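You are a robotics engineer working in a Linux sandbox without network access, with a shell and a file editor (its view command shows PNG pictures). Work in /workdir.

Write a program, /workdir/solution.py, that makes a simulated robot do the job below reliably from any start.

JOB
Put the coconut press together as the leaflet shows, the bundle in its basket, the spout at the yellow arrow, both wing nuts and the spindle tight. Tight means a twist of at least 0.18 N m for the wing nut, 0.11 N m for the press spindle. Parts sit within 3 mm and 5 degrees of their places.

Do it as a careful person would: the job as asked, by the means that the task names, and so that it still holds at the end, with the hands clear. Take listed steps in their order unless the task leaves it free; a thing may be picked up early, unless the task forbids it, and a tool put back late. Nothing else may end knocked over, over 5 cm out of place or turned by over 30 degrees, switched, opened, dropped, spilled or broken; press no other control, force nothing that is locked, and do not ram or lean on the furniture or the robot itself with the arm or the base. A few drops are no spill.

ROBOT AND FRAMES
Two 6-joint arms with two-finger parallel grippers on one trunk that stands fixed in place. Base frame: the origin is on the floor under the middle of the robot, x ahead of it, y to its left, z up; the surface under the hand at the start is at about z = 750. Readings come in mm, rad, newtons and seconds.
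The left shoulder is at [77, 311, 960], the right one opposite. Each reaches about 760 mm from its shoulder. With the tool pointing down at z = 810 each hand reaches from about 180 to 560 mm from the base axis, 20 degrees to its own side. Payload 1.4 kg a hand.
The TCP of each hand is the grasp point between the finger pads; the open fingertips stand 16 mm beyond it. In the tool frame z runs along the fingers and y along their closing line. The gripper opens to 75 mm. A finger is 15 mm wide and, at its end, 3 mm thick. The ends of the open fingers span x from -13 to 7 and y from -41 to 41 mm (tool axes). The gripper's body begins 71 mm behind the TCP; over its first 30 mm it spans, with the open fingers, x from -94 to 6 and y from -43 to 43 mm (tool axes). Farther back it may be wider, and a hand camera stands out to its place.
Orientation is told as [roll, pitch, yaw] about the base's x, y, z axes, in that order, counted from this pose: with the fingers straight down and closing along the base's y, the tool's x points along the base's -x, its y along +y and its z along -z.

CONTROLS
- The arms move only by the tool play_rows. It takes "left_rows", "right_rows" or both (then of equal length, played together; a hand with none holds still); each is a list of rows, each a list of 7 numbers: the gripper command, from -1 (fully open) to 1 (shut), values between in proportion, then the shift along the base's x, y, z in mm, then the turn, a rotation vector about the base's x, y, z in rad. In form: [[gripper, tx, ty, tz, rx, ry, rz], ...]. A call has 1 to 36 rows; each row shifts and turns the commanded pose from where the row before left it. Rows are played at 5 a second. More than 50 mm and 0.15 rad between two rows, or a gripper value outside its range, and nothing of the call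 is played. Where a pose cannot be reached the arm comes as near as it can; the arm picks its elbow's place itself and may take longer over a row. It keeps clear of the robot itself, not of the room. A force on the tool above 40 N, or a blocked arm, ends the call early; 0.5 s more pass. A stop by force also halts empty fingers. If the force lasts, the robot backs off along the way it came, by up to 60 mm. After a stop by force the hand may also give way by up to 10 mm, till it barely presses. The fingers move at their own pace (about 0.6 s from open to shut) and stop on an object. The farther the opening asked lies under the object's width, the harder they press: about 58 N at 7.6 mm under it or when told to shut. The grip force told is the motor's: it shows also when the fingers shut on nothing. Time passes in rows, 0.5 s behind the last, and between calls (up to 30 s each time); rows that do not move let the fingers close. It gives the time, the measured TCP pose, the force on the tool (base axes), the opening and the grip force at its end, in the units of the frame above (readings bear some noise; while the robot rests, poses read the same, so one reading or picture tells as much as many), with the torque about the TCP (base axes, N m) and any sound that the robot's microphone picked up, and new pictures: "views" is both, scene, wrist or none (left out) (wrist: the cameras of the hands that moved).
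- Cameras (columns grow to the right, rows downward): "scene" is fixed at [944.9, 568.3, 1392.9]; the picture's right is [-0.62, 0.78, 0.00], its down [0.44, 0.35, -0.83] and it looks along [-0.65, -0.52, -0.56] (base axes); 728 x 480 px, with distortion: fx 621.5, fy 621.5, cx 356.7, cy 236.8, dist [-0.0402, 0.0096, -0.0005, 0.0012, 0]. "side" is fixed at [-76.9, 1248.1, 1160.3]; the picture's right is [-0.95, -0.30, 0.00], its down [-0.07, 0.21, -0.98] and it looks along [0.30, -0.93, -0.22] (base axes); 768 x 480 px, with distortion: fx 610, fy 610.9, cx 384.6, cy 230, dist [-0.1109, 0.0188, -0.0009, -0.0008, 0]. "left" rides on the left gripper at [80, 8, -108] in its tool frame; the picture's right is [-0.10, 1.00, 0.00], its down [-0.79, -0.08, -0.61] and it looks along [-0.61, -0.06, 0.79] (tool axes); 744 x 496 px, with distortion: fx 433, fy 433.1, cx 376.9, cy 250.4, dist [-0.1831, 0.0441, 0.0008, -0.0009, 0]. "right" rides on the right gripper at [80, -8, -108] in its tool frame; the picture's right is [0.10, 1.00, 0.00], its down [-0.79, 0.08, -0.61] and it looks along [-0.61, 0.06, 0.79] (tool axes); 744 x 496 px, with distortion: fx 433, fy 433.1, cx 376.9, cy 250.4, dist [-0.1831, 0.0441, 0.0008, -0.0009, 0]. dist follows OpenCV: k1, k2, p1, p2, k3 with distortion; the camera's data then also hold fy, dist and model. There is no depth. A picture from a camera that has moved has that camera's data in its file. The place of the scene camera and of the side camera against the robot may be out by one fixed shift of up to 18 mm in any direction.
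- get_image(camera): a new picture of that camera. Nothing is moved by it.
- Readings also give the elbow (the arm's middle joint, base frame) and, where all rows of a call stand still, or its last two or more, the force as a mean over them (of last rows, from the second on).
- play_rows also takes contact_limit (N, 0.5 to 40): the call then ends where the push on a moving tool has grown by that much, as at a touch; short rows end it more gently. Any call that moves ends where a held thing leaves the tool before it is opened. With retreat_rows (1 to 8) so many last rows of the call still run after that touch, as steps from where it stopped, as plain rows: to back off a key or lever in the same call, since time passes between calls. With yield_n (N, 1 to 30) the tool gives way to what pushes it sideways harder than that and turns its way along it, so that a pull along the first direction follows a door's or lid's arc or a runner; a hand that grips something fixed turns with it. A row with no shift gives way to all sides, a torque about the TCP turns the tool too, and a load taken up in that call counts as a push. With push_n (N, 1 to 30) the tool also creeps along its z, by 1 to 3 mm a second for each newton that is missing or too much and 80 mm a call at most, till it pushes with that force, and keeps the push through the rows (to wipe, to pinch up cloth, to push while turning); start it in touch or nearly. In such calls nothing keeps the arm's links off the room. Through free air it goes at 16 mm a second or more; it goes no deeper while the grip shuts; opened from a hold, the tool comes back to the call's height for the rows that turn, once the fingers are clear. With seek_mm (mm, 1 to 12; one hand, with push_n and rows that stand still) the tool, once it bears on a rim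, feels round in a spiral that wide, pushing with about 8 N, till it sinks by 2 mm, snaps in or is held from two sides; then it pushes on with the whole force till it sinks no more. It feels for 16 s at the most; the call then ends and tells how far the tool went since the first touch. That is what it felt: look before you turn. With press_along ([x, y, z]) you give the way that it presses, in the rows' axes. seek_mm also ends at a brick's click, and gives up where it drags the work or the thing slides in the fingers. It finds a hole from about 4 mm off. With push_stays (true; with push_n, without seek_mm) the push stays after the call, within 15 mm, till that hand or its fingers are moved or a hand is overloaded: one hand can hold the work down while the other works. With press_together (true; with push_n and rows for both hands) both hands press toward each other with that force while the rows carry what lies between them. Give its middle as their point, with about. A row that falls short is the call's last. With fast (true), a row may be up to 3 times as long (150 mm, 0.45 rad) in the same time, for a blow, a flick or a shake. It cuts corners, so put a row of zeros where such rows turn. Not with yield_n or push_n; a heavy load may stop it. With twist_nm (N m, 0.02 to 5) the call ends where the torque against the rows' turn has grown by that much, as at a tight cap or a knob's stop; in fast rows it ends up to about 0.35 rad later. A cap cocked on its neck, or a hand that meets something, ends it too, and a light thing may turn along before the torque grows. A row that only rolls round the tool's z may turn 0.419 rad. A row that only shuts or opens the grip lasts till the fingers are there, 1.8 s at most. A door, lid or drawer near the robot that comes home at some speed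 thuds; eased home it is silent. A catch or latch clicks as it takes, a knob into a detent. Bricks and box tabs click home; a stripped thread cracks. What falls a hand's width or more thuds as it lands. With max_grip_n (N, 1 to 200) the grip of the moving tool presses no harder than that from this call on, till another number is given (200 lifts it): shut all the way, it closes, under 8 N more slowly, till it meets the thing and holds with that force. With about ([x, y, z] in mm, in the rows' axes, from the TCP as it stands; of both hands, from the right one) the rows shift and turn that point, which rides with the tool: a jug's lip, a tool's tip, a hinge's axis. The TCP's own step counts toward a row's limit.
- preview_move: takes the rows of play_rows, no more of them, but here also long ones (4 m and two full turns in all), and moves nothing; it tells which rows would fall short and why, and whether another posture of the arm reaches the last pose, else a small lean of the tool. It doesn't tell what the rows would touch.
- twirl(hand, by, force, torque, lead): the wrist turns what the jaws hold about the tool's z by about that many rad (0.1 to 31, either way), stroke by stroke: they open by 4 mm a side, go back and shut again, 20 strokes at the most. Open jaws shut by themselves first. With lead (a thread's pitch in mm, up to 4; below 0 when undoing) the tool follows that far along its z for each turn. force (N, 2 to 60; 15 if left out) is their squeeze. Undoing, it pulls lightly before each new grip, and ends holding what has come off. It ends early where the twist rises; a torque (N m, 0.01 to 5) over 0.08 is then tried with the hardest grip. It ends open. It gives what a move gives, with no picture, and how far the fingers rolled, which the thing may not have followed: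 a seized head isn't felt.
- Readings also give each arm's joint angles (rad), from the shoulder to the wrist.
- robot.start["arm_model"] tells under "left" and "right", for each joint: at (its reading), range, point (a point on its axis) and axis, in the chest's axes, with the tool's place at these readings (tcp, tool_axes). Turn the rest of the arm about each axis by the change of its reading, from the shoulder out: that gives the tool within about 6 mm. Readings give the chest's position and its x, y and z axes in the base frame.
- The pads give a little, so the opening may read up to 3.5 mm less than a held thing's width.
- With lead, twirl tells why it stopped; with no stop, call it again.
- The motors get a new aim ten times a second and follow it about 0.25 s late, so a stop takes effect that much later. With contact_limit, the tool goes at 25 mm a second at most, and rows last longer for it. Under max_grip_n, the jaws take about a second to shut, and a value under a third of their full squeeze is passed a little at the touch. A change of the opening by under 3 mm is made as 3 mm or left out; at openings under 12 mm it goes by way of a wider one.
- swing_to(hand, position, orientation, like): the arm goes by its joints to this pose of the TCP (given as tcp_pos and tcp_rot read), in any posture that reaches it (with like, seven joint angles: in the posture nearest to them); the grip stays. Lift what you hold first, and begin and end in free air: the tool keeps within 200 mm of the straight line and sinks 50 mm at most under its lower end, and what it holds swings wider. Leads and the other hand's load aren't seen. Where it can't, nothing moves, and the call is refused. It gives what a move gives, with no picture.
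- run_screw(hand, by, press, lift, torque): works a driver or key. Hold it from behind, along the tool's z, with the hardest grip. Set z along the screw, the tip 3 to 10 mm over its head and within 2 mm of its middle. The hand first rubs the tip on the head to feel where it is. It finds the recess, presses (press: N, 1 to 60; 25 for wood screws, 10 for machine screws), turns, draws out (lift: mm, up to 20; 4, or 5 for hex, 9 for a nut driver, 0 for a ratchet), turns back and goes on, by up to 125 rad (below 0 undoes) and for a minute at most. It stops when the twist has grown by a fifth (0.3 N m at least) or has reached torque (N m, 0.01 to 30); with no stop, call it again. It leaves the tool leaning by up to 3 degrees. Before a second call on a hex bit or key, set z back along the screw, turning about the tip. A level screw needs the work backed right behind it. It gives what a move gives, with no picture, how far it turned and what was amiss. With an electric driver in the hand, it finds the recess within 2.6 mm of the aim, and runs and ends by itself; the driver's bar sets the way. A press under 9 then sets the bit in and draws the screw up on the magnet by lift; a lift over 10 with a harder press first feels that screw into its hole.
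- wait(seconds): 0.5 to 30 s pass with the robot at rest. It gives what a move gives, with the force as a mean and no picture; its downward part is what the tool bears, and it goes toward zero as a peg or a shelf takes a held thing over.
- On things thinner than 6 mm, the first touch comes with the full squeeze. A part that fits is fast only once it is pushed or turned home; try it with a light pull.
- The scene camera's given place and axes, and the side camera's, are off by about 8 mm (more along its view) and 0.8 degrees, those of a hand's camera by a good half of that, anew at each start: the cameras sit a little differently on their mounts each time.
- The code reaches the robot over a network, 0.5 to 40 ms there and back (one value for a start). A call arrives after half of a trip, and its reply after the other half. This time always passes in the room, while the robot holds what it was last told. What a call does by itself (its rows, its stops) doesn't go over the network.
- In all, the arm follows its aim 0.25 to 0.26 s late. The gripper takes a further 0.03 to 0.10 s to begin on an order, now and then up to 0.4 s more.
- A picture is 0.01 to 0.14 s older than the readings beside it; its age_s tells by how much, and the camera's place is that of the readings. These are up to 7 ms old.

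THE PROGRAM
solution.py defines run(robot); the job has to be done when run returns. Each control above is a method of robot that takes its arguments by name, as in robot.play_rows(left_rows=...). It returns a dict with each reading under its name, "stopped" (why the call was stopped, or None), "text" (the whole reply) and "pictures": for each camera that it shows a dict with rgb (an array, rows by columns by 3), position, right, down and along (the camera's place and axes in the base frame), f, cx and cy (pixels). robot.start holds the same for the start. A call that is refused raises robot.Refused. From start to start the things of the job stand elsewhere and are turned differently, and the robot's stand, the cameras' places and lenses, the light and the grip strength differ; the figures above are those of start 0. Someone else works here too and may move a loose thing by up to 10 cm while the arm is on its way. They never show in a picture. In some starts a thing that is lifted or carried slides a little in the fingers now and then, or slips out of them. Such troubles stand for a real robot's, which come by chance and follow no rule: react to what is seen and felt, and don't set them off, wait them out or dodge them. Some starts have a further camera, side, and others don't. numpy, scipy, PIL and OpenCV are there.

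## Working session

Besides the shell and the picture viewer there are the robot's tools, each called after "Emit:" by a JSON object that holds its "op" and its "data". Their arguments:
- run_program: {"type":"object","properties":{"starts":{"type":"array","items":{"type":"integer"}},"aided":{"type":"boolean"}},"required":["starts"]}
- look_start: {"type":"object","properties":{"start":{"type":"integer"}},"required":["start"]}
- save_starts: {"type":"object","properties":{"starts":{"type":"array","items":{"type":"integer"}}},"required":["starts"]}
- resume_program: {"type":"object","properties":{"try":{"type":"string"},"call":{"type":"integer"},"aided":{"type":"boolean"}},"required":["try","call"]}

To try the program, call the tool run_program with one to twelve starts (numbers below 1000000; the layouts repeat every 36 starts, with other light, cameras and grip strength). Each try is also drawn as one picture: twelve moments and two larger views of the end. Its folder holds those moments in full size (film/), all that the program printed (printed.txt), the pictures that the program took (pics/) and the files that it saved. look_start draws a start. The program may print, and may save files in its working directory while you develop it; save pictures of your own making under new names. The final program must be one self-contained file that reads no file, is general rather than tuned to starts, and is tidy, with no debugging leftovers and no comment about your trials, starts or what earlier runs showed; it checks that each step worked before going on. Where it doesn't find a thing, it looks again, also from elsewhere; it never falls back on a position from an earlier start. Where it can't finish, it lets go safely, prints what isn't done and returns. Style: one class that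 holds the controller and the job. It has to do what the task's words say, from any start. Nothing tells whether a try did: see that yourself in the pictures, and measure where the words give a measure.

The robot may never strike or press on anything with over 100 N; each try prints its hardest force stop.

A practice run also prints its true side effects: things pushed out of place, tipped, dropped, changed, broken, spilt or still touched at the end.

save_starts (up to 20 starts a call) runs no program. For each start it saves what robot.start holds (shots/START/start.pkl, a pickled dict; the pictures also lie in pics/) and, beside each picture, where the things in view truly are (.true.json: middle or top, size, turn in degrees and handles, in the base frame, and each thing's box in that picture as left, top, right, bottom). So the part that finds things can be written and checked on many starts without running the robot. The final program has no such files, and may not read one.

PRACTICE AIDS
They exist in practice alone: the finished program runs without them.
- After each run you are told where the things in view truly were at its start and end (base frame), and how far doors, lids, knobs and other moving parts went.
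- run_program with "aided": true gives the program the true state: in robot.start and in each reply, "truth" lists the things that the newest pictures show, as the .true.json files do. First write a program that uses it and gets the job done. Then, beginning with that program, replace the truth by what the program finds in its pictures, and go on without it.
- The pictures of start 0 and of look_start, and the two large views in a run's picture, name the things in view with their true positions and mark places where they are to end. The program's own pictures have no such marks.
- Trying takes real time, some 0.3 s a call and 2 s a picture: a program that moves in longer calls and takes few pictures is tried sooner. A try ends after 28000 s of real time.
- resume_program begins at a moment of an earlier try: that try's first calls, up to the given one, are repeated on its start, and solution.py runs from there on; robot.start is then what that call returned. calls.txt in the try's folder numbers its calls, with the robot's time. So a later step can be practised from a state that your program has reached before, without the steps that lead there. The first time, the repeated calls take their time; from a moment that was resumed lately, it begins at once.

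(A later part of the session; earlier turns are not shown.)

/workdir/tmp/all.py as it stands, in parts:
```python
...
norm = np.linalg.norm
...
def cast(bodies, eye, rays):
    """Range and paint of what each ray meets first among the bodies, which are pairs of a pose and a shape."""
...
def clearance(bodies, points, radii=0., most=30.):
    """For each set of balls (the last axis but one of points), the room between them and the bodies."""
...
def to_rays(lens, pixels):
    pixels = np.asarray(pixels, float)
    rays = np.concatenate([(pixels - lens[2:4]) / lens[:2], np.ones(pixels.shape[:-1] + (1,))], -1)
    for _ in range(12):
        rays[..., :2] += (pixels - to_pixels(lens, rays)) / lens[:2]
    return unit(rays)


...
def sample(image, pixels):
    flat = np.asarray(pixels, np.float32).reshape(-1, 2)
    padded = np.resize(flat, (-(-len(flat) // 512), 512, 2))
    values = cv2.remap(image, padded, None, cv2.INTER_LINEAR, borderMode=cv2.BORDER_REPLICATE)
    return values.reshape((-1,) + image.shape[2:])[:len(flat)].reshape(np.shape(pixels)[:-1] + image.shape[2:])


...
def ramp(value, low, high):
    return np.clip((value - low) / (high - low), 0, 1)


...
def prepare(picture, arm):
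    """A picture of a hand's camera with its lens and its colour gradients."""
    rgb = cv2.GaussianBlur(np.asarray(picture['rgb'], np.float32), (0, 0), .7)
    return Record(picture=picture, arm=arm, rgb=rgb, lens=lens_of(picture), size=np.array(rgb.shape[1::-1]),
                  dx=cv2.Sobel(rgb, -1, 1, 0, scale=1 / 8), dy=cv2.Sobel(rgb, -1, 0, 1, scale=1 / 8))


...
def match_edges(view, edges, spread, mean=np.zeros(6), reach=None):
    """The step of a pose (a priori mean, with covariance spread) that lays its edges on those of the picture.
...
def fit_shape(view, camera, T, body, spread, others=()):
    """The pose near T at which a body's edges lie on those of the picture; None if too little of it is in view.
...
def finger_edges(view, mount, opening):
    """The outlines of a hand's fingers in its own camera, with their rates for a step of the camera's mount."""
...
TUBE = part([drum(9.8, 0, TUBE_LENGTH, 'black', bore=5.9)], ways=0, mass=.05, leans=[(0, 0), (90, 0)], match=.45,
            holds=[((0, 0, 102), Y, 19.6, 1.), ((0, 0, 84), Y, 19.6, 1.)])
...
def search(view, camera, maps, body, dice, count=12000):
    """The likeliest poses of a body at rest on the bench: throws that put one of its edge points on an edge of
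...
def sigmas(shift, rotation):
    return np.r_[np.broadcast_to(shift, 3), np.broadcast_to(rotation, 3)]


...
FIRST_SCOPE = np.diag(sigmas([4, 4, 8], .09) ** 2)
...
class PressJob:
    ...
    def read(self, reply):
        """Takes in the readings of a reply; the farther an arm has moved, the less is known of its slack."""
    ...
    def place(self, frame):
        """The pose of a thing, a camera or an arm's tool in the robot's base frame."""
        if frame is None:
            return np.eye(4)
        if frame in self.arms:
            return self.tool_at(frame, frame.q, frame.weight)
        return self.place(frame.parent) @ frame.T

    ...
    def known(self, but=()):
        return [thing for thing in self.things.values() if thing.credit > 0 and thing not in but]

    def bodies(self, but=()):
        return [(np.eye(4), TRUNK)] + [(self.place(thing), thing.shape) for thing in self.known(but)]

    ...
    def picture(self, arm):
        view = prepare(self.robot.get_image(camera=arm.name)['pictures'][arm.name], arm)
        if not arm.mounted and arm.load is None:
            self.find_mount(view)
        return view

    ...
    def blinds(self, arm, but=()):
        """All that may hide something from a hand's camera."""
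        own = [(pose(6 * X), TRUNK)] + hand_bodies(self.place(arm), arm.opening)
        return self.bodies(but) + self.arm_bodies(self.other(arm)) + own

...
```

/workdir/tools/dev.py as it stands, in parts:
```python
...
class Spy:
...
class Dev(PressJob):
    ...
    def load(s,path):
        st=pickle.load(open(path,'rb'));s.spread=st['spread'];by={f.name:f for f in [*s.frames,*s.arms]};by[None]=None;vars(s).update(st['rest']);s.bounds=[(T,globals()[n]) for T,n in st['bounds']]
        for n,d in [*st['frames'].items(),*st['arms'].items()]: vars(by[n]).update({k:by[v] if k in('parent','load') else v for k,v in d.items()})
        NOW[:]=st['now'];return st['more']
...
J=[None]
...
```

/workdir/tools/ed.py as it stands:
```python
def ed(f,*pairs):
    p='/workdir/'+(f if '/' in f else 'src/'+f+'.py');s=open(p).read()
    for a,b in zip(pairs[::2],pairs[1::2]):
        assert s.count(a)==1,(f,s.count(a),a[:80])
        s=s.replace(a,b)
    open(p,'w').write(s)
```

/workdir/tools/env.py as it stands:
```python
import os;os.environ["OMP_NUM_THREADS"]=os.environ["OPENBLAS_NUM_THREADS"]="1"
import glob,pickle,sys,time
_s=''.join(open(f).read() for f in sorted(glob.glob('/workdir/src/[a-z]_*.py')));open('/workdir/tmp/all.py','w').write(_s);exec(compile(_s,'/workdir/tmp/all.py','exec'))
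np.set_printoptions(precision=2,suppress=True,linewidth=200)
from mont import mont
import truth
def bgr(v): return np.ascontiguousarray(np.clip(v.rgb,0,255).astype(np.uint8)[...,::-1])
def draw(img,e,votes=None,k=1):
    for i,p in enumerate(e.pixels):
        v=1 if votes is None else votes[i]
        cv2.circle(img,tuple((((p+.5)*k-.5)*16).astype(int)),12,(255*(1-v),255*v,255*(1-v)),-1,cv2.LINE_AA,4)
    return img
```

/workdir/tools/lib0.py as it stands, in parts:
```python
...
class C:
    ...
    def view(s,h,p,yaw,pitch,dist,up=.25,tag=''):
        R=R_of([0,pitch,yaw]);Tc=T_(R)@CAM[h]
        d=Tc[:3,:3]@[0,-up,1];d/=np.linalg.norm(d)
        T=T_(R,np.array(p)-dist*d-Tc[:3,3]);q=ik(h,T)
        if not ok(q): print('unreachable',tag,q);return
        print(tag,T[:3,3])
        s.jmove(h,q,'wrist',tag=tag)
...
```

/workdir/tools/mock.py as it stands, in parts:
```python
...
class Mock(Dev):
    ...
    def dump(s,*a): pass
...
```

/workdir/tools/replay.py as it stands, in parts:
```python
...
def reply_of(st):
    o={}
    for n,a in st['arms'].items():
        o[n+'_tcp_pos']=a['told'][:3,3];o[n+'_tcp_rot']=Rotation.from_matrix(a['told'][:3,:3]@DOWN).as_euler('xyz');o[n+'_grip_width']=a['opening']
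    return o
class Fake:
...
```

View /workdir/tmp/a.png

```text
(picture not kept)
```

```bash
cd /workdir/tools; cat > col.py <<'EOF'
from replay import *
rng=np.random.default_rng(0);ALL=[]
for d in sorted(glob.glob('/workdir/runs/03[13]_*')):
    j=J[0]=Dev(Spy(Fake(0)));fs=sorted(glob.glob(d+'/s*.pkl'));A={'left':([],[],[]),'right':([],[],[])}
    for f in rng.choice(fs[:len(fs)*2//3],36):
        pic,h=j.load(f);arm=getattr(j,h);view=prepare(dict(pic,rgb=cv2.imdecode(pic['rgb'],1)[...,::-1]),arm);cam=j.place(arm.camera)
        for t in j.known():
            if t.shape is TUBE:
                fit=fit_shape(view,cam,j.place(t),TUBE,FIRST_SCOPE,j.blinds(arm,[t]))
                if fit and fit.margin>.1:
                    e=fit.edges;k=(e.outline>0)&(fit.votes>.3);A[h][0].append(sample(view.rgb,(e.pixels-2.5*e.normals)[k]))
        px=rng.uniform([0,0],view.size*[1,.7],(300,2));rays=to_rays(view.lens,px)@cam[:3,:3].T;R=(750-cam[2,3])/np.minimum(rays[:,2],-.01);P=cam[:3,3]+R[:,None]*rays
        k=(cast(j.blinds(arm),cam[:3,3],rays)[0]>R)&(P[:,0]>200)&(P[:,0]<600)&(abs(P[:,1])<500)&(clearance(j.bodies(),P[:,None])>6)
        if len(j.known())>10 and k.any(): A[h][1].append(sample(view.rgb,px[k]))
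        A[h][2].append(view.rgb[450:490,250:500].mean((0,1))[None])
    o=d[-10:]
    for h in A:
        if all(A[h]):
            a,b,c=[np.log(np.vstack(x)+8) for x in A[h]];ALL.append((a,b,c))
            if h=='right': o+=' tube %s %s wood %s %s fing %.2f'%(np.percentile(a[:,0]-a[:,1],[50,90]),np.percentile(a[:,0]-a[:,2],[50,90]),np.percentile(b[:,0]-b[:,1],[15,50]),np.percentile(b[:,0]-b[:,2],[15,50]),np.median(c[:,0]-c[:,2]))
    print(o)
pickle.dump(ALL,open('/workdir/tmp/col.pkl','wb'))
EOF
python3 col.py
```

```text
31_start21 tube [0.01 0.07] [0.05 0.16] wood [0.15 0.18] [0.3  0.41] fing 0.15
31_start23 tube [0.05 0.12] [0.21 0.43] wood [0.18 0.21] [0.45 0.56] fing 0.31
31_start26 tube [0.06 0.13] [0.19 0.34] wood [0.2  0.23] [0.44 0.53] fing 0.24
31_start46 tube [-0.13 -0.07] [-0.14  0.04] wood [-0.13  0.01] [-0.15  0.17] fing 0.03
31_start60 tube [0.02 0.13] [0.13 0.35] wood [0.18 0.21] [0.45 0.5 ] fing 0.14
31_start61 tube [0.07 0.19] [0.15 0.4 ] wood [0.21 0.23] [0.42 0.5 ] fing 0.23
31_start64 tube [0.08 0.14] [0.25 0.39] wood [0.12 0.27] [0.24 0.65] fing 0.32
31_start65 tube [0.   0.07] [0.08 0.3 ] wood [0.16 0.19] [0.4  0.48] fing 0.21
31_start66 tube [0.17 0.26] [0.36 0.6 ] wood [0.28 0.32] [0.57 0.69] fing 0.27
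31_start69 tube [0.14 0.19] [0.33 0.48] wood [0.27 0.29] [0.58 0.64] fing 0.43
31_start70 tube [-0.01  0.03] [0.06 0.2 ] wood [0.16 0.19] [0.39 0.47] fing 0.27
31_start71 tube [0.16 0.28] [0.34 0.6 ] wood [0.3  0.32] [0.61 0.67] fing 0.46
033_start1 tube [0.1  0.17] [0.26 0.43] wood [0.23 0.27] [0.49 0.61] fing 0.31
33_start11 tube [0.02 0.13] [0.09 0.34] wood [0.18 0.19] [0.4  0.47] fing 0.25
33_start13 tube [-0.02  0.07] [0.   0.23] wood [0.14 0.16] [0.31 0.4 ] fing 0.11
33_start15 tube [0.05 0.11] [0.19 0.37] wood [0.19 0.22] [0.44 0.55] fing 0.26
33_start17 tube [0.08 0.17] [0.17 0.37] wood [0.24 0.25] [0.55 0.58] fing 0.36
033_start2 tube [0.03 0.1 ] [0.15 0.31] wood [0.19 0.21] [0.45 0.52] fing 0.19
033_start3 tube [0.06 0.11] [0.18 0.33] wood [0.22 0.26] [0.49 0.59] fing 0.13
033_start4 tube [0.08 0.13] [0.2  0.34] wood [0.24 0.26] [0.54 0.6 ] fing 0.16
033_start5 tube [0.11 0.18] [0.31 0.45] wood [0.23 0.26] [0.54 0.64] fing 0.38
033_start6 tube [0.03 0.06] [0.16 0.25] wood [0.18 0.2 ] [0.47 0.53] fing 0.21
033_start7 tube [0.08 0.18] [0.23 0.47] wood [0.2  0.23] [0.44 0.53] fing 0.24
033_start9 tube [0.12 0.18] [0.24 0.4 ] wood [0.24 0.27] [0.46 0.54] fing 0.18
```

```bash
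cd /workdir/tools; cat > col2.py <<'EOF'
from replay import *
rng=np.random.default_rng(0);ALL=[]
ch=lambda x:(lambda l:l[:,[0,2]]-l[:,1:2])(np.log(x.reshape(-1,3)+8))
for d in sorted(glob.glob('/workdir/runs/03[013]_*')+glob.glob('/workdir/runs/029*')):
    j=J[0]=Dev(Spy(Fake(0)));fs=sorted(glob.glob(d+'/s*.pkl'))[:12];j.load(d+'/cp_pan.pkl');A={h:dict(wood=[],board=[],pics=[]) for h in('left','right')}
    for f in fs:
        st=pickle.load(open(f,'rb'));pic,h=st['more'];j.read(reply_of(st));arm=getattr(j,h);view=prepare(dict(pic,rgb=cv2.imdecode(pic['rgb'],1)[...,::-1]),arm);cam=j.place(arm.camera)
        px=rng.uniform([0,0],view.size,(3000,2));rays=to_rays(view.lens,px)@cam[:3,:3].T;R=(750-cam[2,3])/np.minimum(rays[:,2],-.01);P=cam[:3,3]+R[:,None]*rays
        r,p=cast(j.blinds(arm),cam[:3,3],rays);rgb=sample(view.rgb,px);on=(P[:,0]>200)&(P[:,0]<600)&(abs(P[:,1])<520)&(r>200)
        A[h]['wood'].append(rgb[(r>R)&on]);A[h]['board'].append(rgb[p=='pale']);A[h]['pics'].append((rgb,on,r<130))
    for h in A: ALL.append((d[-10:],np.median(ch(np.vstack(A[h]['wood'])),0),np.median(ch(np.vstack(A[h]['board'])),0),A[h]['pics']))
pickle.dump(ALL,open('/workdir/tmp/col.pkl','wb'))
EOF
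python3 col2.py; python3 - <<'EOF'
import pickle,numpy as np
np.set_printoptions(precision=3,suppress=True)
A=pickle.load(open('/workdir/tmp/col.pkl','rb'))
ch=lambda x:(lambda l:l[:,[0,2]]-l[:,1:2])(np.log(x.reshape(-1,3)+8))
W=np.array([a[1] for a in A]);B=np.array([a[2] for a in A]);print('wood',W.mean(0),W.std(0),W.min(0),W.max(0));print('board',B.mean(0),B.std(0),B.min(0),B.max(0),'diff',(W-B).std(0));T=(W+B)/2
def bright(x,q): l=x.sum(1);return x[l>=np.percentile(l,q)]
for n,f in dict(mean=lambda r,o,g:ch(r).mean(0),med=lambda r,o,g:np.median(ch(r),0),grip=lambda r,o,g:np.median(ch(r[g]),0),bench=lambda r,o,g:ch(r[o]).mean(0),br=lambda r,o,g:np.median(ch(bright(r,85)),0),bb=lambda r,o,g:np.median(ch(bright(r[o],75)),0)).items():
    E=np.array([[f(*p) for p in a[3]] for a in A]);e=E-T[:,None];c=np.cumsum(e,1)/np.arange(1,7)[:,None]
    print(n,E.mean((0,1)),'each',e.std((0,1)),'first',e[:,0].mean(0),e[:,0].std(0),'all',c[:,-1].mean(0),c[:,-1].std(0))
EOF
```

```text
wood [ 0.221 -0.288] [0.04  0.051] [ 0.057 -0.557] [ 0.307 -0.19 ]
board [ 0.027 -0.064] [0.034 0.038] [-0.132 -0.144] [0.117 0.021] diff [0.015 0.039]
mean [ 0.087 -0.179] each [0.03  0.048] first [-0.027 -0.043] [0.019 0.029] all [-0.037 -0.003] [0.013 0.019]
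med [ 0.067 -0.152] each [0.04  0.083] first [-0.027 -0.064] [0.022 0.053] all [-0.057  0.024] [0.017 0.033]
grip [ 0.035 -0.051] each [0.029 0.067] first [-0.036 -0.002] [0.02  0.046] all [-0.089  0.125] [0.011 0.027]
bench [ 0.083 -0.197] each [0.043 0.046] first [-0.043 -0.01 ] [0.045 0.038] all [-0.041 -0.021] [0.023 0.03 ]
br [ 0.024 -0.056] each [0.022 0.05 ] first [-0.099  0.117] [0.017 0.037] all [-0.1   0.12] [0.013 0.02 ]
bb [ 0.029 -0.069] each [0.034 0.05 ] first [-0.099  0.112] [0.026 0.044] all [-0.095  0.107] [0.019 0.027]
```

```bash
cd /workdir/tools; cat sv.py env.py | head -40; cat > mt.py <<'EOF'
# match statistics on logged frames
from replay import *
rng=np.random.default_rng(0);R={}
for d in sorted(glob.glob('/workdir/runs/03[13]_*')):
    j=J[0]=Dev(Spy(Fake(0)));fs=sorted(glob.glob(d+'/s*.pkl'))
    for k,f in enumerate(fs[:12]+list(rng.choice(fs[12:],24))):
        pic,h=j.load(f);arm=getattr(j,h);view=prepare(dict(pic,rgb=cv2.imdecode(pic['rgb'],1)[...,::-1]),arm);cam=j.place(arm.camera)
        if k<12:
            R[f,'fingers']=match_edges(view,finger_edges(view,arm.camera.T,arm.opening),np.diag(sigmas(3,.006)**2)).match;continue
        for t in j.known():
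            if norm(j.place(t)[:3,3]-cam[:3,3])<450:
                fit=fit_shape(view,cam,j.place(t),t.shape,np.diag(sigmas(2.5,.02)**2),j.blinds(arm,[t]))
                if fit and fit.shown>.8: R[f,t.name]=fit.match
pickle.dump(R,open('/workdir/tmp/mt_%s.pkl'%sys.argv[1],'wb'))
if len(sys.argv)>2:
    O=pickle.load(open('/workdir/tmp/mt_%s.pkl'%sys.argv[2],'rb'))
    for n in sorted({k[1].split()[-1] for k in R}):
        a=np.array([(O[k],R[k]) for k in R if k in O and k[1].endswith(n)]);print(n,len(a),np.percentile(a[:,0],[2,10,50]),np.percentile(a[:,1],[2,10,50]),np.percentile(a[:,1]-a[:,0],[2,50,98]))
EOF
time python3 mt.py old; cat > /tmp/p33.py <<'EOF'
from ed import ed
ed('b_edges',"ramp(-np.abs(r - g), -.36, -.22)","ramp(-np.abs(r - g + .05), -.27, -.18)",
'''    """A picture of a hand's camera with its lens and its colour gradients."""
    rgb = cv2.GaussianBlur(np.asarray(picture['rgb'], np.float32), (0, 0), .7)
''','''    """A picture of a hand's camera with its lens and its colour gradients; what is lightest is taken to be white."""
    rgb = cv2.GaussianBlur(np.asarray(picture['rgb'], np.float32), (0, 0), .7)
    colours = rgb[::8, ::8].reshape(-1, 3) + 1
    red, green, _ = colours[colours.sum(1) >= np.percentile(colours.sum(1), 85)].T
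    arm.tints.append(np.median(red / green))
    rgb[..., 0] *= 1.025 / np.median(arm.tints)
''')
ed('f_belief',"mounted=False)","mounted=False, tints=[])")
EOF
PYTHONPATH=. python3 /tmp/p33.py; python3 mt.py new old
```

```text
from replay import *
def report(s,j):
    o=''
    for t in j.things.values():
        if t.credit<=0: o+=' | %s MISSING'%t.name;continue
        if t.name=='socket':
            tb=sorted([np.array(x['centre']) for x in truth.things(s%36) if x['name']=='spacer tube'],key=lambda c:-c[1]);d,y=(norm((tb[1]+(tb[1]-tb[0])*95/60-t.T[:3,3])[:2]),0) if len(tb)>1 else (0,0)
        else: d,y=nearest(s,t.name,j.place(t),t.shape)
        if d>10 or abs(y)>6 or t.credit<.9: o+=' | %s d%.0f y%.0f c%.1f'%(t.name,d,y,t.credit)
    return o
if __name__=='__main__':
  for d in sys.argv[1:]:
    s=int(d.split('start')[1]);j=J[0]=Dev(Fake(s));j.dump=lambda *a:0;S=[];say('START',s);t0=time.time()
    for n,arm in frames(d,j):
        if n>=28: break
        NOW[0]=n;S+=j.scan(arm)
    t1=time.time();boards=[t for t in j.things.values() if t.shape is TRAY];j.identify(S,[j.base]+boards,.6)
    right, left = sorted((j.place(board)[:3, 3] for board in boards), key=lambda point: point[1])
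    j.bench=pose((left + right) / 2, turn(turn_onto(Y, unit(left - right)) * Z));j.bounds=[(j.bench,SURROUNDINGS)]
    j.identify(S,j.things.values(),.58);print(s,'%.0f+%.0fs'%(t1-t0,time.time()-t1),report(s,j),flush=True)
    if os.environ.get("SAVE"): del j.dump;Dev.dump(j,'/workdir/tmp/belief%d'%s)
import os;os.environ["OMP_NUM_THREADS"]=os.environ["OPENBLAS_NUM_THREADS"]="1"
import glob,pickle,sys,time
_s=''.join(open(f).read() for f in sorted(glob.glob('/workdir/src/[a-z]_*.py')));open('/workdir/tmp/all.py','w').write(_s);exec(compile(_s,'/workdir/tmp/all.py','exec'))
np.set_printoptions(precision=2,suppress=True,linewidth=200)
from mont import mont
import truth
def bgr(v): return np.ascontiguousarray(np.clip(v.rgb,0,255).astype(np.uint8)[...,::-1])
def draw(img,e,votes=None,k=1):
    for i,p in enumerate(e.pixels):
        v=1 if votes is None else votes[i]
        cv2.circle(img,tuple((((p+.5)*k-.5)*16).astype(int)),12,(255*(1-v),255*v,255*(1-v)),-1,cv2.LINE_AA,4)
    return img
base 295 [0.45 0.57 0.7 ] [0.45 0.57 0.7 ] [-0.02  0.    0.02]
basket 261 [0.48 0.54 0.66] [0.48 0.53 0.66] [-0.01 -0.    0.01]
beam 251 [0.38 0.55 0.69] [0.39 0.55 0.69] [-0.03  0.    0.06]
board 364 [0.59 0.74 0.93] [0.63 0.78 0.94] [-0.03  0.    0.22]
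bundle 49 [0.11 0.35 0.5 ] [0.15 0.36 0.51] [-0.03 -0.    0.04]
fingers 288 [0.56 0.69 0.85] [0.57 0.69 0.84] [-0.12  0.    0.06]
nut 297 [0.41 0.58 0.71] [0.43 0.58 0.71] [-0.05  0.    0.04]
pan 240 [0.47 0.58 0.69] [0.47 0.57 0.69] [-0.01  0.    0.01]
plate 170 [0.28 0.61 0.72] [0.28 0.61 0.72] [-0.  0.  0.]
socket 34 [0.52 0.59 0.78] [0.55 0.6  0.78] [-0.    0.    0.06]
spindle 129 [0.43 0.53 0.67] [0.43 0.53 0.67] [-0.01 -0.    0.01]
tube 241 [0.5  0.66 0.85] [0.51 0.63 0.84] [-0.17  0.    0.08]
real	1m16.832s
user	1m13.420s
sys	0m1.599s
```

```bash
cd /workdir/tools; (WD=w1 python3 sv.py /workdir/runs/031_* /workdir/runs/033_* 2>&1 | cut -c1-150 > /tmp/sv.txt) & python3 fs2.py 033_start3 310 325 TUBE 457 -218 760 | cut -c1-140 | head -8; python3 fs2.py 033_start3 359 410 TUBE 455 -240 760 | cut -c1-90 | head -18; wait; cat /tmp/sv.txt
```

```text
0311 r [375. 273.] free 361  [ 457. -217.] l90 s0.77 m0.67 g0.22 sh1.00 w93 su2.4; [ 470. -221.] l90 s0.57 m0.66 g0.21 sh1.00 w92 su2.9; [ 4
0313 r [314. 284.] free 356  [ 457. -218.] l90 s0.65 m0.64 g0.19 sh1.00 w84 su2.9; [ 443. -214.] l90 s0.54 m0.63 g0.18 sh1.00 w83 su5.0; [ 4
0315 r [315. 248.] free 368  [ 457. -218.] l90 s0.70 m0.61 g0.16 sh1.00 w80 su2.1; [ 443. -214.] l90 s0.56 m0.62 g0.17 sh1.00 w80 su4.7;
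0317 r [315. 249.] free 356  [ 432. -210.] l90 s0.53 m0.41 g-0.33 sh1.00 w98 su1.9;
0319 r [430. 283.] free 327  [ 457. -219.] l90 s0.72 m0.52 g0.07 sh1.00 w83 su3.2; [ 437. -213.] l90 s0.56 m0.43 g-0.13 sh1.00 w63 su3.5; [ 
0321 r [268. 282.] hid 358  [ 459. -218.] l90 s0.46 m0.81 g0.36 sh1.00 w52 su2.2;
0323 r [282. 203.] free 371  [ 456. -224.] l90 s0.61 m0.74 g0.29 sh1.00 w79 su3.5; [ 473. -227.] l90 s0.44 m0.73 g0.28 sh1.00 w75 su4.7;
0325 r [215. 317.] hid 412 
0359 r [254. 136.] free 321  [ 459. -217.] l90 s0.73 m0.60 g0.15 sh1.00 w94 su2.9; [ 474. 
0361 r [442. 322.] free 337  [ 458. -218.] l90 s0.57 m0.55 g0.10 sh1.00 w66 su2.8; [ 467. 
0363 r [391. 238.] free 326  [ 462. -220.] l90 s0.75 m0.55 g0.10 sh1.00 w97 su3.3; [ 471. 
0368 r [528. 140.] free 320  [ 459. -222.] l90 s0.79 m0.42 g-0.03 sh1.00 w100 su1.3; [ 475
0370 r [552. 162.] free 286  [ 459. -223.] l90 s0.77 m0.42 g-0.03 sh1.00 w117 su1.1;
0374 r [540. 124.] free 307  [ 459. -222.] l90 s0.75 m0.42 g-0.03 sh1.00 w108 su1.3; [ 472
0379 r [440.  72.] free 310  [ 479. -226.] l90 s0.43 m0.54 g-0.11 sh1.00 w103 su1.1;
0381 r [441. 111.] free 318  [ 472. -239.] l90 s0.35 m0.29 g-0.33 sh1.00 w106 su0.2;
0383 r [411. 205.] free 314  [ 458. -221.] l90 s0.60 m0.58 g0.13 sh1.00 w105 su2.6; [ 475.
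0385 r [381.  36.] free 309  [ 470. -223.] l90 s0.42 m0.63 g0.18 sh1.00 w95 su3.2;
0387 r [526. 363.] hid 339 
0389 r [219.  32.] free 320  [ 454. -218.] l90 s0.54 m0.79 g0.34 sh1.00 w88 su2.2;
0403 r [486.  30.] free 316 
0405 r [290. 315.] free 340  [ 473. -223.] l90 s0.51 m0.61 g0.16 sh1.00 w68 su3.3;
0407 r [581. 172.] free 295  [ 456. -219.] l90 s0.57 m0.80 g0.35 sh1.00 w102 su1.9; [ 476.
0409 r [419. 180.] free 327  [ 457. -220.] l90 s0.55 m0.76 g0.31 sh1.00 w88 su2.3;
Still running in the background as job /tmp/bash_jobs.1000/eea5219b73b2 (pid 12613).
```

```bash
cd /workdir/tools; cat /tmp/sv.txt; awk '/===== basket/,/===== bundle/' ../runs/033_start2/log.txt | grep "basket\|TEXT\|lower\|DROP" | cut -c1-170 | tail -14; echo; awk '/===== spindle/,0' ../runs/033_start17/log.txt | grep "spindle\|TEXT\|lower\|DROP" | cut -c1-150 | tail -14 | head -13
```

```text
21 34+2s 
23 29+2s  | spindle d6 y5 c0.8
26 28+2s  | bundle d8 y0 c0.5
46 31+2s  | spindle d8 y0 c0.4
60 31+2s  | second nut d6 y1 c0.7
61 32+2s  | second board d12 y-1 c1.0 | first tube d10 y0 c1.0 | second tube d11 y0 c1.0 | beam d12 y-0 c1.0 | spindle d13 y1 c1.0 | first nut d12 y-0
64 36+3s 
65 33+2s  | spindle d1 y1 c0.7 | first nut d2 y0 c0.8
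66 32+2s  | socket MISSING
69 33+2s 
70 31+2s 
71 32+2s  | first nut d4 y-0 c0.5 | second nut d4 y-1 c0.5
1 32+2s  | second nut d2 y6 c0.5
11 33+2s  | second nut d8 y-0 c0.5
13 33+2s  | bundle d1 y0 c0.5 | socket d11 y0 c1.0
15 32+2s 
17 29+2s  | second board d3 y0 c0.7 | second nut d4 y0 c0.8
2 29+2s  | bundle d8 y0 c0.5
3 30+2s 
4 29+2s  | second nut d2 y0 c0.6
5 31+2s  | second nut MISSING | socket MISSING
6 33+2s  | second board d11 y-0 c1.0 | pan d10 y2 c1.0 | bundle d10 y0 c1.0 | plate d13 y0 c1.0 | socket MISSING
7 33+2s  | second nut d4 y0 c0.5
9 32+3s 
 103  199.9  see l basket True m0.67 w247 t0.00 [0.3 -1.3 1.3 0.3 -1.7 0.0] -> [293.1 308.3 795.5] y-26.0 l0.9
 105  205.9  see l basket True m0.72 w221 t0.00 [0.0 0.0 0.1 0.0 -0.0 -0.1] -> [356.1  74.  804.7] y-23.4 l0.7
 107  209.6  see l basket True m0.72 w222 t0.00 [-0.0 0.0 0.0 0.0 -0.0 -0.0] -> [356.8  74.5 804.2] y-23.4 l0.5
 108  209.6  see r basket True m0.64 w160 t0.00 [-0.9 -1.6 -1.9 -0.7 0.5 -0.7] -> [356.8  73.5 802.4] y-22.4 l0.6
 110  211.6  see l basket True m0.71 w222 t0.00 [-0.1 0.8 1.3 0.3 -0.2 0.0] -> [358.6  71.9 793.8] y-23.8 l0.4
 111  211.6  see r basket True m0.64 w145 t0.00 [-1.1 0.5 -0.8 -0.5 0.5 0.1] -> [358.2  71.9 793.2] y-21.6 l0.2
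 115  218.7 lower left => 16.0 F[ 0.3 -0.3 -0.1] M[ 0.    0.11 -0.02] o4.2 rel[0.2 -0.2 27.6 ] y60.3 l0.0 cpu0.0
 116  220.2 lower left => 12.9 F[-0.4  1.1  3.6] M[-0.1  0.1  0. ] o4.2 rel[0.2 -0.5 19.5 ] y60.3 l0.1 cpu0.0
 117  220.2  see l basket True m0.73 w203 t0.00 [0.1 0.6 1.1 0.3 -0.2 -0.0] -> [357.3  72.1 769.6] y-22.9 l0.3
 118  220.2  see r basket True m0.62 w103 t0.00 [-0.9 0.7 -0.5 -0.2 0.6 0.1] -> [357.1  72.6 769.7] y-23.2 l0.1
 122  224.4  see l basket True m0.72 w204 t0.00 [0.2 0.1 -0.2 -0.2 0.2 0.0] -> [357.4  72.7 769.8] y-23.2 l0.2
 123  224.4  see r basket True m0.65 w130 t0.00 [0.4 2.1 -1.8 -0.0 0.3 -0.6] -> [357.3  72.7 769.3] y-23.9 l0.4
 123  224.4 set_in left basket => ('released', '[-1.0 -0.7 19.3 ] y59.5 l0.4') cpu1.6
 123  224.4 TRUTH [359.0, 69.0, 830.0] -83.0 basket[-1 0 56] y76 t0 pan[ -1 -12 27] y0 t0

 475  813.9  see r spindle True m0.72 w287 t0.70 [-1.3 2.4 1.0 0.7 0.7 0.0] -> [ 567.6 -210.1  758.3] y-84.6 l79.7
 477  815.8  see r spindle True m0.71 w303 t0.61 [-0.3 0.3 -1.4 0.2 0.2 0.1] -> [ 567.2 -209.8  757.2] y-84.5 l79.5
 479  818.7 take right spindle => (True, 'F[-2.8 -0.5  1.2] M[-0.01  0.02 -0.01] o15.0', '[1.1 0.1 1.6 0.3 0.1 0.2]') cpu0.3
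 481  820.7  see r spindle True m0.71 w284 t0.63 [-0.4 0.4 0.0 -1.3 -0.3 1.4] -> [ 567.5 -208.8  790.1] y-83.0 l79.4
 484  831.2  see r spindle True m0.68 w286 t0.60 [-0.2 0.2 0.1 0.4 0.2 0.2] -> [324.4 103.6 920.3] y76.0 l1.8
 485  831.2  see r spindle True m0.68 w286 t0.60 [-0.0 0.0 0.0 0.0 0.0 0.0] -> [323.4 104.2 919.3] y76.0 l1.4
 492  839.4  see r spindle True m0.69 w286 t0.59 [0.2 -0.0 0.1 0.0 -0.2 0.0] -> [325.5 101.9 906. ] y76.1 l0.2
 494  841.6 lower right => 11.0 F[0.3 1.2 0.5] M[-0.03  0.15  0.  ] o15.0 rel[-1.1 0.5 152.4 ] y149.9 l0.8 cpu0.0
 495  843.0 lower right => 6.4 F[-0.5 -1.9  1.3] M[-0.01  0.08  0.  ] o15.0 rel[-0.7 1.3 151.8 -] y150.1 l1.7 cpu0.0
 496  844.3 lower right => 5.8 F[-1.7 -0.5  3. ] M[-0.04  0.12 -0.04] o15.0 rel[-0.7 1.6 151.4 -] y150.1 l2.3 cpu0.0
 497  844.3  see r spindle True m0.68 w286 t0.58 [0.0 0.1 0.1 0.1 -0.0 0.1] -> [327.2 103.  902.5] y76.6 l2.6
 500  846.7 TEXT play_rows heard: thud, thud
 503  848.6  see r spindle False m0.13 w290 t0.01 [-1.4 -0.8 0.9 2.3 0.8 -1.3] -> [327.5 102.4 903. ] y76.6 l2.7
```

```bash
cd /workdir/tools; for r in 029 030 031 033; do ./si $r spindle; done | sed 's/ok   //' | cut -c1-130; grep "TRUTH\|DROP\|force on" ../runs/033_start2/log.txt | cut -c1-110 | head -24
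```

```text
11 HELD  H(0.0 0.4) 0.5,-0.3,152.1/2N 2.2,-2.0,152.1/4N 4.4,-4.8,151.8/6N 
11  H(0.3 -0.1) 0.2,0.2,150.0/1N => -0.7 0.2 150.5 l0.3
12  H(-0.3 0.4) -0.6,0.1,149.7/1N => -0.7 0.3 149.8 l0.4
13 HELD  H(-0.4 0.1) 1.8,1.3,151.6/1N 2.6,2.8,151.5/4N 3.6,4.3,151.4/2N 
13 HELD  H(0.0 -0.1) -2.2,2.5,151.4/-0N -1.8,3.2,151.5/2N -0.5,5.6,152.5/2N 
13  H(0.1 0.4) -0.8,0.2,149.9/1N => -0.7 -0.0 150.0 l0.2
14  H(0.1 -1.8) -0.0,1.1,151.3/1N => 1.2 0.5 150.2 l0.4
15 HELD  H(0.1 1.0) 1.6,2.6,153.2/-0N 2.8,3.6,153.0/1N 3.5,5.5,152.6/3N 
15 HELD  H(-0.3 -0.6) -0.8,1.4,152.5/0N 0.0,2.3,152.2/1N 1.0,3.5,152.1/0N 
15  H(0.2 0.4) 0.0,0.3,149.6/1N => 0.6 -0.1 149.9 l0.1
17  H(-0.2 -0.4) -1.1,-0.4,151.4/0N -0.8,-0.1,151.3/0N => -0.3 -1.3 150.2 l1.2
18 HELD  H(2.5 3.2) 3.3,3.6,164.8/-2N 
18 HELD  H(0.2 0.1) 0.5,1.4,152.7/-0N 1.4,1.9,152.3/1N 3.1,2.9,152.1/-0N 
18 HELD  H(0.4 -0.5) 1.3,0.7,151.6/1N 1.6,1.4,150.8/1N 
18  H(0.3 0.2) 0.8,2.0,151.0/-1N => 0.6 -0.2 149.5 l0.1
22  H(0.1 0.2) 1.2,0.9,149.5/1N => 0.8 1.9 150.0 l1.8
9 HELD  H(-0.4 -0.2) -1.4,-0.1,151.5/1N -2.2,-1.3,151.5/2N -3.5,-2.0,151.2/3N 
9  H(0.8 0.1) -0.8,0.2,149.3/1N => -0.9 -0.5 150.0 l0.5
0 HELD  H(0.0 0.3) 0.8,1.7,152.6/2N 2.7,1.6,152.1/3N 5.1,1.0,152.1/4N 
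0 HELD  H(2.1 1.7) 2.5,2.5,152.2/1N 2.9,1.8,151.4/1N 3.9,2.0,151.1/1N 
0 HELD  H(4.9 4.8) 4.1,4.9,155.7/-0N 
0 HELD  H(4.3 4.9) 4.2,5.4,157.0/-1N 
0 HELD  H(-0.4 0.2) -0.5,-2.2,153.9/2N -1.9,-5.2,152.0/2N -2.7,-7.0,151.2/3N 
0 HELD  H(0.0 -0.4) -0.8,-4.3,154.1/2N 
0 HELD  H(-0.4 0.2) -1.2,-2.5,153.6/0N -2.6,-5.3,151.2/1N 
0 HELD  H(-0.1 0.2) -0.4,-2.2,154.4/2N 
0  H(-0.2 0.1) 0.5,0.6,150.0/1N => 0.8 0.8 150.1 l0.3
16  H(0.1 0.1) -1.0,1.1,151.2/3N => -0.6 0.6 150.3 l0.3
19 HELD  H(-0.1 1.0) -1.8,-0.4,151.0/0N 
19 HELD  H(-2.6 -2.3) -1.9,-1.8,152.3/1N -4.7,-1.8,152.5/2N -6.3,-1.5,152.6/3N 
19  H(-1.3 -0.8) -0.3,-1.3,149.6/0N => -0.2 0.0 150.0 l0.6
20  H(0.2 -1.0) 3.8,-0.4,149.7/-1N => -0.1 0.1 150.1 l0.3
24 HELD  H(-0.4 0.1) 1.6,-1.1,151.7/2N 2.0,-3.9,151.3/2N 
24 HELD  H(1.3 -0.9) 
24  H(0.2 0.1) 0.9,-0.0,150.5/2N => 0.6 0.8 150.2 l0.7
27  H(0.3 0.6) -0.2,0.9,150.3/2N => -0.6 0.2 150.3 l0.1
32  H(-0.1 -0.3) -0.1,0.6,149.3/1N => 1.3 0.8 149.9 l0.1
67  H(0.4 -0.3) 1.9,0.2,152.1/-0N 5.1,2.0,150.6/0N => 3.7 0.0 153.6 l2.5
67  H(-0.4 0.2) 1.1,0.5,151.4/1N 2.6,0.9,151.0/2N => -0.6 -0.4 150.2 l0.1
8  H(-0.3 0.1) 0.0,0.0,152.3/1N 0.8,-0.9,151.9/0N 1.4,-1.3,151.6/3N => 0.7 0.1 150.1 l0.3
21  H(0.1 -0.4) 0.7,0.2,149.7/-0N => 0.2 0.9 150.2 l0.3
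23  H(-0.4 0.0) 0.0,-0.4,149.7/1N => -1.2 -0.0 150.1 l0.2
26  H(-0.1 -0.3) 0.0,-0.4,150.3/1N => -0.2 0.0 150.3 l0.5
46  H(-0.6 -0.3) -0.7,-0.6,149.2/2N => -0.2 -0.1 150.0 l0.9
60  H(0.1 0.1) 0.9,0.3,149.4/1N => 0.8 -0.1 150.3 l0.4
61  H(0.3 -0.5) 0.1,0.3,149.5/2N => -0.6 0.4 149.7 l0.5
65 HELD  H(-0.6 1.3) -0.5,0.3,151.1/2N 
65  H(-0.4 0.2) -0.4,-0.1,149.9/3N => -0.7 0.2 150.6 l0.5
66 HELD  H(-0.1 -0.1) 0.1,0.4,150.6/2N 
66  H(0.2 0.3) 0.4,-0.0,149.4/2N => 0.6 -0.6 149.8 l0.3
69 HELD  H(-0.3 1.1) -1.0,-0.4,152.4/-1N 0.9,-0.9,152.5/2N 0.8,-2.2,151.6/5N 
69  H(0.2 0.2) -1.5,-0.6,150.8/1N => 1.0 -0.7 150.0 l0.4
70  H(-0.4 -0.3) -0.0,-0.1,149.7/2N => 0.2 0.3 150.0 l0.2
71  H(0.1 -0.6) -0.3,-0.2,150.3/1N => 0.4 -0.6 149.8 l0.9
1  H(0.3 -0.0) -0.1,0.6,150.0/0N => 0.4 0.3 150.4 l0.4
11  H(-0.8 0.3) 0.4,-1.2,149.9/0N => 0.3 0.5 150.3 l0.1
13  H(0.0 -0.1) -0.5,-0.3,143.5/-1N => -0.5 -0.9 141.1 l1.3
15  H(-1.5 0.5) -0.5,-0.6,149.7/0N => -0.2 -0.2 149.9 l0.3
17  H(0.3 0.1) -1.1,0.5,152.4/0N -0.7,1.3,151.8/1N -0.7,1.6,151.4/3N => 0.7 2.3 153.0 l2.7
2  H(-0.4 -1.2) -2.4,0.1,152.3/1N -2.3,0.9,150.1/1N => -0.1 0.2 150.0 l0.3
3  H(2.3 0.9) 1.0,-0.7,145.4/-2N => -1.3 -3.0 141.0 l4.2
4  H(0.5 -0.2) 0.2,0.4,149.6/1N => 0.0 0.3 149.7 l0.3
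5  H(-1.3 0.2) -0.2,-0.9,149.8/0N => -0.4 -0.5 150.5 l0.2
6  H(0.1 0.2) -0.0,0.8,149.5/1N => 0.8 0.6 150.1 l0.2
7  H(-0.1 -0.3) 0.5,-0.5,149.1/1N => -0.3 -0.0 149.7 l0.4
9 HELD  H(0.3 -0.0) -1.9,2.0,151.6/1N -4.3,3.1,151.5/2N -6.2,4.6,151.4/3N 
9 HELD  H(0.4 0.0) -0.5,1.9,150.5/1N 
9  H(-0.5 -0.8) -0.6,0.5,149.9/1N => -0.4 -0.4 150.0 l0.2
  41  105.9 DROP pan [461. 327. 805.] lean 6
  79  161.0 TRUTH [359.0, 69.0, 830.0] -83.0 pan[ -1 -12 27] y0 t0
  90  182.5 DROP basket [298. 304. 905.] lean 1
 123  224.4 TRUTH [359.0, 69.0, 830.0] -83.0 basket[-1 0 56] y76 t0 pan[ -1 -12 27] y0 t0
 140  264.7 DROP bundle [359.  70. 874.] lean 0
 145  277.3 TRUTH [359.0, 69.0, 830.0] -83.0 basket[-1 0 56] y76 t0 pan[ -1 -12 27] y0 t0 bundle[ 1 1 50] y-37
 156  295.8 DROP plate [422. 535. 816.] lean 11
 198  354.9 TRUTH [359.0, 69.0, 830.0] -83.0 basket[-1 0 56] y76 t0 plate[ 1 -1 101] y73 t0 pan[ -1 -12 27] y0
 208  375.5 DROP first tube [ 496. -177.  846.] lean 1
 247  433.2 TRUTH [359.0, 69.0, 830.0] -83.0 tube[84 0 72] y55 t0 basket[-1 0 56] y76 t0 plate[ 1 -1 101] y73 
 259  461.3 DROP second tube [374.  92. 973.] lean 7
 316  569.5 TRUTH [359.0, 69.0, 830.0] -83.0 tube[-85 1 72] y151 t0 tube[84 0 72] y55 t0 basket[-1 0 56] y76 t
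 326  589.6 DROP beam [ 393. -205.  804.] lean 1
 365  638.2 TRUTH [359.0, 69.0, 830.0] -83.0 tube[-85 1 72] y151 t0 tube[85 0 72] y55 t0 basket[-1 0 56] y76 t
 377  659.2 DROP first nut [ 309. -151.  832.] lean 8
 464  827.8 TEXT play_rows stopped in row 15 (right hand): the force on the tool passed its limit at 48 N (the
 465  830.6 travel r [427. 121. 864.] stopped in row 15 (right hand): the force on the tool passed its limit a
 546  953.5 TRUTH [355.0, 76.0, 830.0] -87.0 tube[-85 -1 72] y146 t0 tube[84 0 72] y55 t0 basket[ 2 -9 59] y48
 557  974.5 DROP second nut [ 348. -160.  929.] lean 5
 641 1108.9 TRUTH [355.0, 76.0, 830.0] -87.0 tube[-85 0 72] y146 t0 tube[84 0 72] y55 t0 basket[ 1 -9 59] y48 
 653 1136.8 DROP spindle [ 450. -218.  814.] lean 91
 697 1198.7 TRUTH [355.0, 76.0, 830.0] -87.0 tube[-85 -1 72] y145 t0 tube[84 0 72] y55 t0 basket[ 1 -9 59] y48
```

```bash
cd /workdir/tools; cat > dec.py <<'EOF'
import glob,re,sys,numpy as np
part=sys.argv[1]
for d in sorted(sum((glob.glob('/workdir/runs/'+a+'*') for a in sys.argv[2:]),[])):
    P={};low=None;out=''
    for l in open(d+'/log.txt'):
        if ' lower ' in l: low=int(l.split()[0]);n=0;snap=None
        m=re.search(r' see (.) ([a-z ]+) (True|False|None) .*-> \[(.*?)\] y(\S+) l(\S+)',l)
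        if m:
            P[m[2]]=np.array(m[4].split(),float);P[m[2]+'y']=np.radians(float(m[5]))
            if part in m[2]:
                last=m[3] if int(l.split()[0])>(low or 0)+2 and m[3]!='None' else 'None'
                if low and int(l.split()[0])<=low+2 and P[m[2]][2]>880 and (part!='nut' or m[2]==cur): n+=m[3]=='True';snap=dict(P,it=P[m[2]],l=float(m[6]))
        if '=====' in l: cur=l.split('===== ')[1].strip()
        if ' set_in ' in l and part in l and low and snap and 'beam' in snap:
            a=snap['it']-snap['base'];b=snap['it']-snap['beam']
            if part=='nut':
                k=85.2*(1 if 'first' in l else -1);a=a-k*np.array([np.cos(snap['basey']),np.sin(snap['basey']),0])-[0,0,5.5]
            out+='  %s %.1f,%.1f'%('H' if 'HELD' in l else 'FELL' if last=='False' else 'ok',np.hypot(*a[:2]),a[2]-150)+('/%.1f,%.1f'%(np.hypot(*b[:2]),b[2]-21.3) if part!='nut' else '')+'n%d'%n;low=None
    if out: print(d[14:].replace('start',''),out)
EOF
python3 dec.py spindle 029 030 031 033 | cut -c1-170
```

```text
029_11   H 7.3,4.3/7.5,4.0n2  ok 0.4,0.1/0.3,-0.2n2
029_12   ok 1.8,-0.4/1.3,-0.7n2
029_13   H 3.3,3.5/3.1,3.2n2  H 3.0,3.5/3.0,3.2n2  ok 0.5,-0.4/0.5,-0.7n2
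029_14   ok 2.0,1.5/1.0,1.3n2
029_15   H 3.4,3.6/3.5,3.4n2  H 2.9,3.2/2.9,3.1n2  ok 1.5,-0.2/0.5,-0.3n2
029_17   ok 0.9,1.0/0.6,0.7n1
029_18   H 6.9,14.3/6.0,14.1n2  H 3.5,3.0/2.8,2.8n2  H 3.2,2.4/2.1,2.3n2  ok 2.7,2.2/1.7,2.1n2
029_22   ok 1.4,0.3/0.2,0.1n2
029_9   H 3.6,2.2/2.1,2.2n2  ok 1.3,-0.4/0.3,-0.3n2
030_0   H 4.0,2.9/2.8,2.6n2  H 3.5,1.9/1.8,1.7n2  H 6.8,5.5/5.1,5.2n2  H 7.4,6.7/5.8,6.4n2  H 7.1,2.4/8.5,2.1n2  H 3.1,5.2/4.0,4.9n2  H 5.2,2.8/6.6,2.4n2  H 2.1,5.2/2.8,4
030_16   ok 1.2,0.2/0.3,-0.1n2
030_19   H 3.4,3.9/3.1,3.5n2  H 3.3,3.0/3.2,2.7n2  ok 0.4,-0.5/0.2,-0.8n2
030_20   ok 1.7,0.2/1.9,0.0n2
030_24   H 12.4,3.6/12.4,3.2n2  ok 0.9,0.0/0.5,-0.5n2
030_27   ok 1.1,0.1/0.3,-0.2n2
030_32   ok 2.2,0.0/0.4,-0.3n2
030_67   FELL 1.3,1.9/1.8,1.6n2  ok 0.8,1.5/1.3,1.2n2
030_8   ok 2.5,1.5/0.6,1.1n2
031_21   ok 1.4,-0.2/0.2,-0.3n2
031_23   ok 1.9,0.1/0.6,0.0n2
031_26   ok 1.2,0.1/1.0,-0.1n1
031_46   ok 1.5,0.4/0.8,0.0n2
031_60   ok 0.9,0.0/0.2,-0.5n2
031_61   ok 1.1,-0.3/0.6,-0.6n2
031_65   H 3.5,3.7/2.6,3.2n2  ok 1.8,0.5/0.3,0.0n2
031_66   H 2.9,1.9/1.9,1.8n2  ok 0.9,-0.4/0.2,-0.5n2
031_69   H 2.6,2.8/2.1,2.5n2  ok 1.3,0.7/1.9,0.4n2
031_70   ok 0.9,-0.2/0.3,-0.7n2
031_71   ok 1.0,-0.2/0.7,-0.4n2
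033_1   ok 1.7,0.5/1.3,0.2n2
033_11   ok 1.0,0.1/0.4,-0.3n2
033_13   FELL 1.0,-6.5/0.7,-6.6n2
033_15   ok 0.5,-0.3/0.5,-0.4n2
033_17   FELL 3.4,2.4/2.8,1.9n1
033_2   ok 2.1,0.1/0.6,-0.3n2
033_3   FELL 1.9,-4.1/3.3,2.5n2
033_4   ok 1.0,0.4/1.1,0.3n2
033_5   ok 1.3,0.1/0.2,-0.4n2
033_6   ok 2.0,-0.1/0.1,-0.4n2
033_7   ok 0.5,-0.5/0.3,-0.6n2
033_9   H 6.6,2.2/5.9,1.9n2  H 2.8,3.3/2.3,3.0n2  ok 1.4,0.0/0.9,-0.3n2
```

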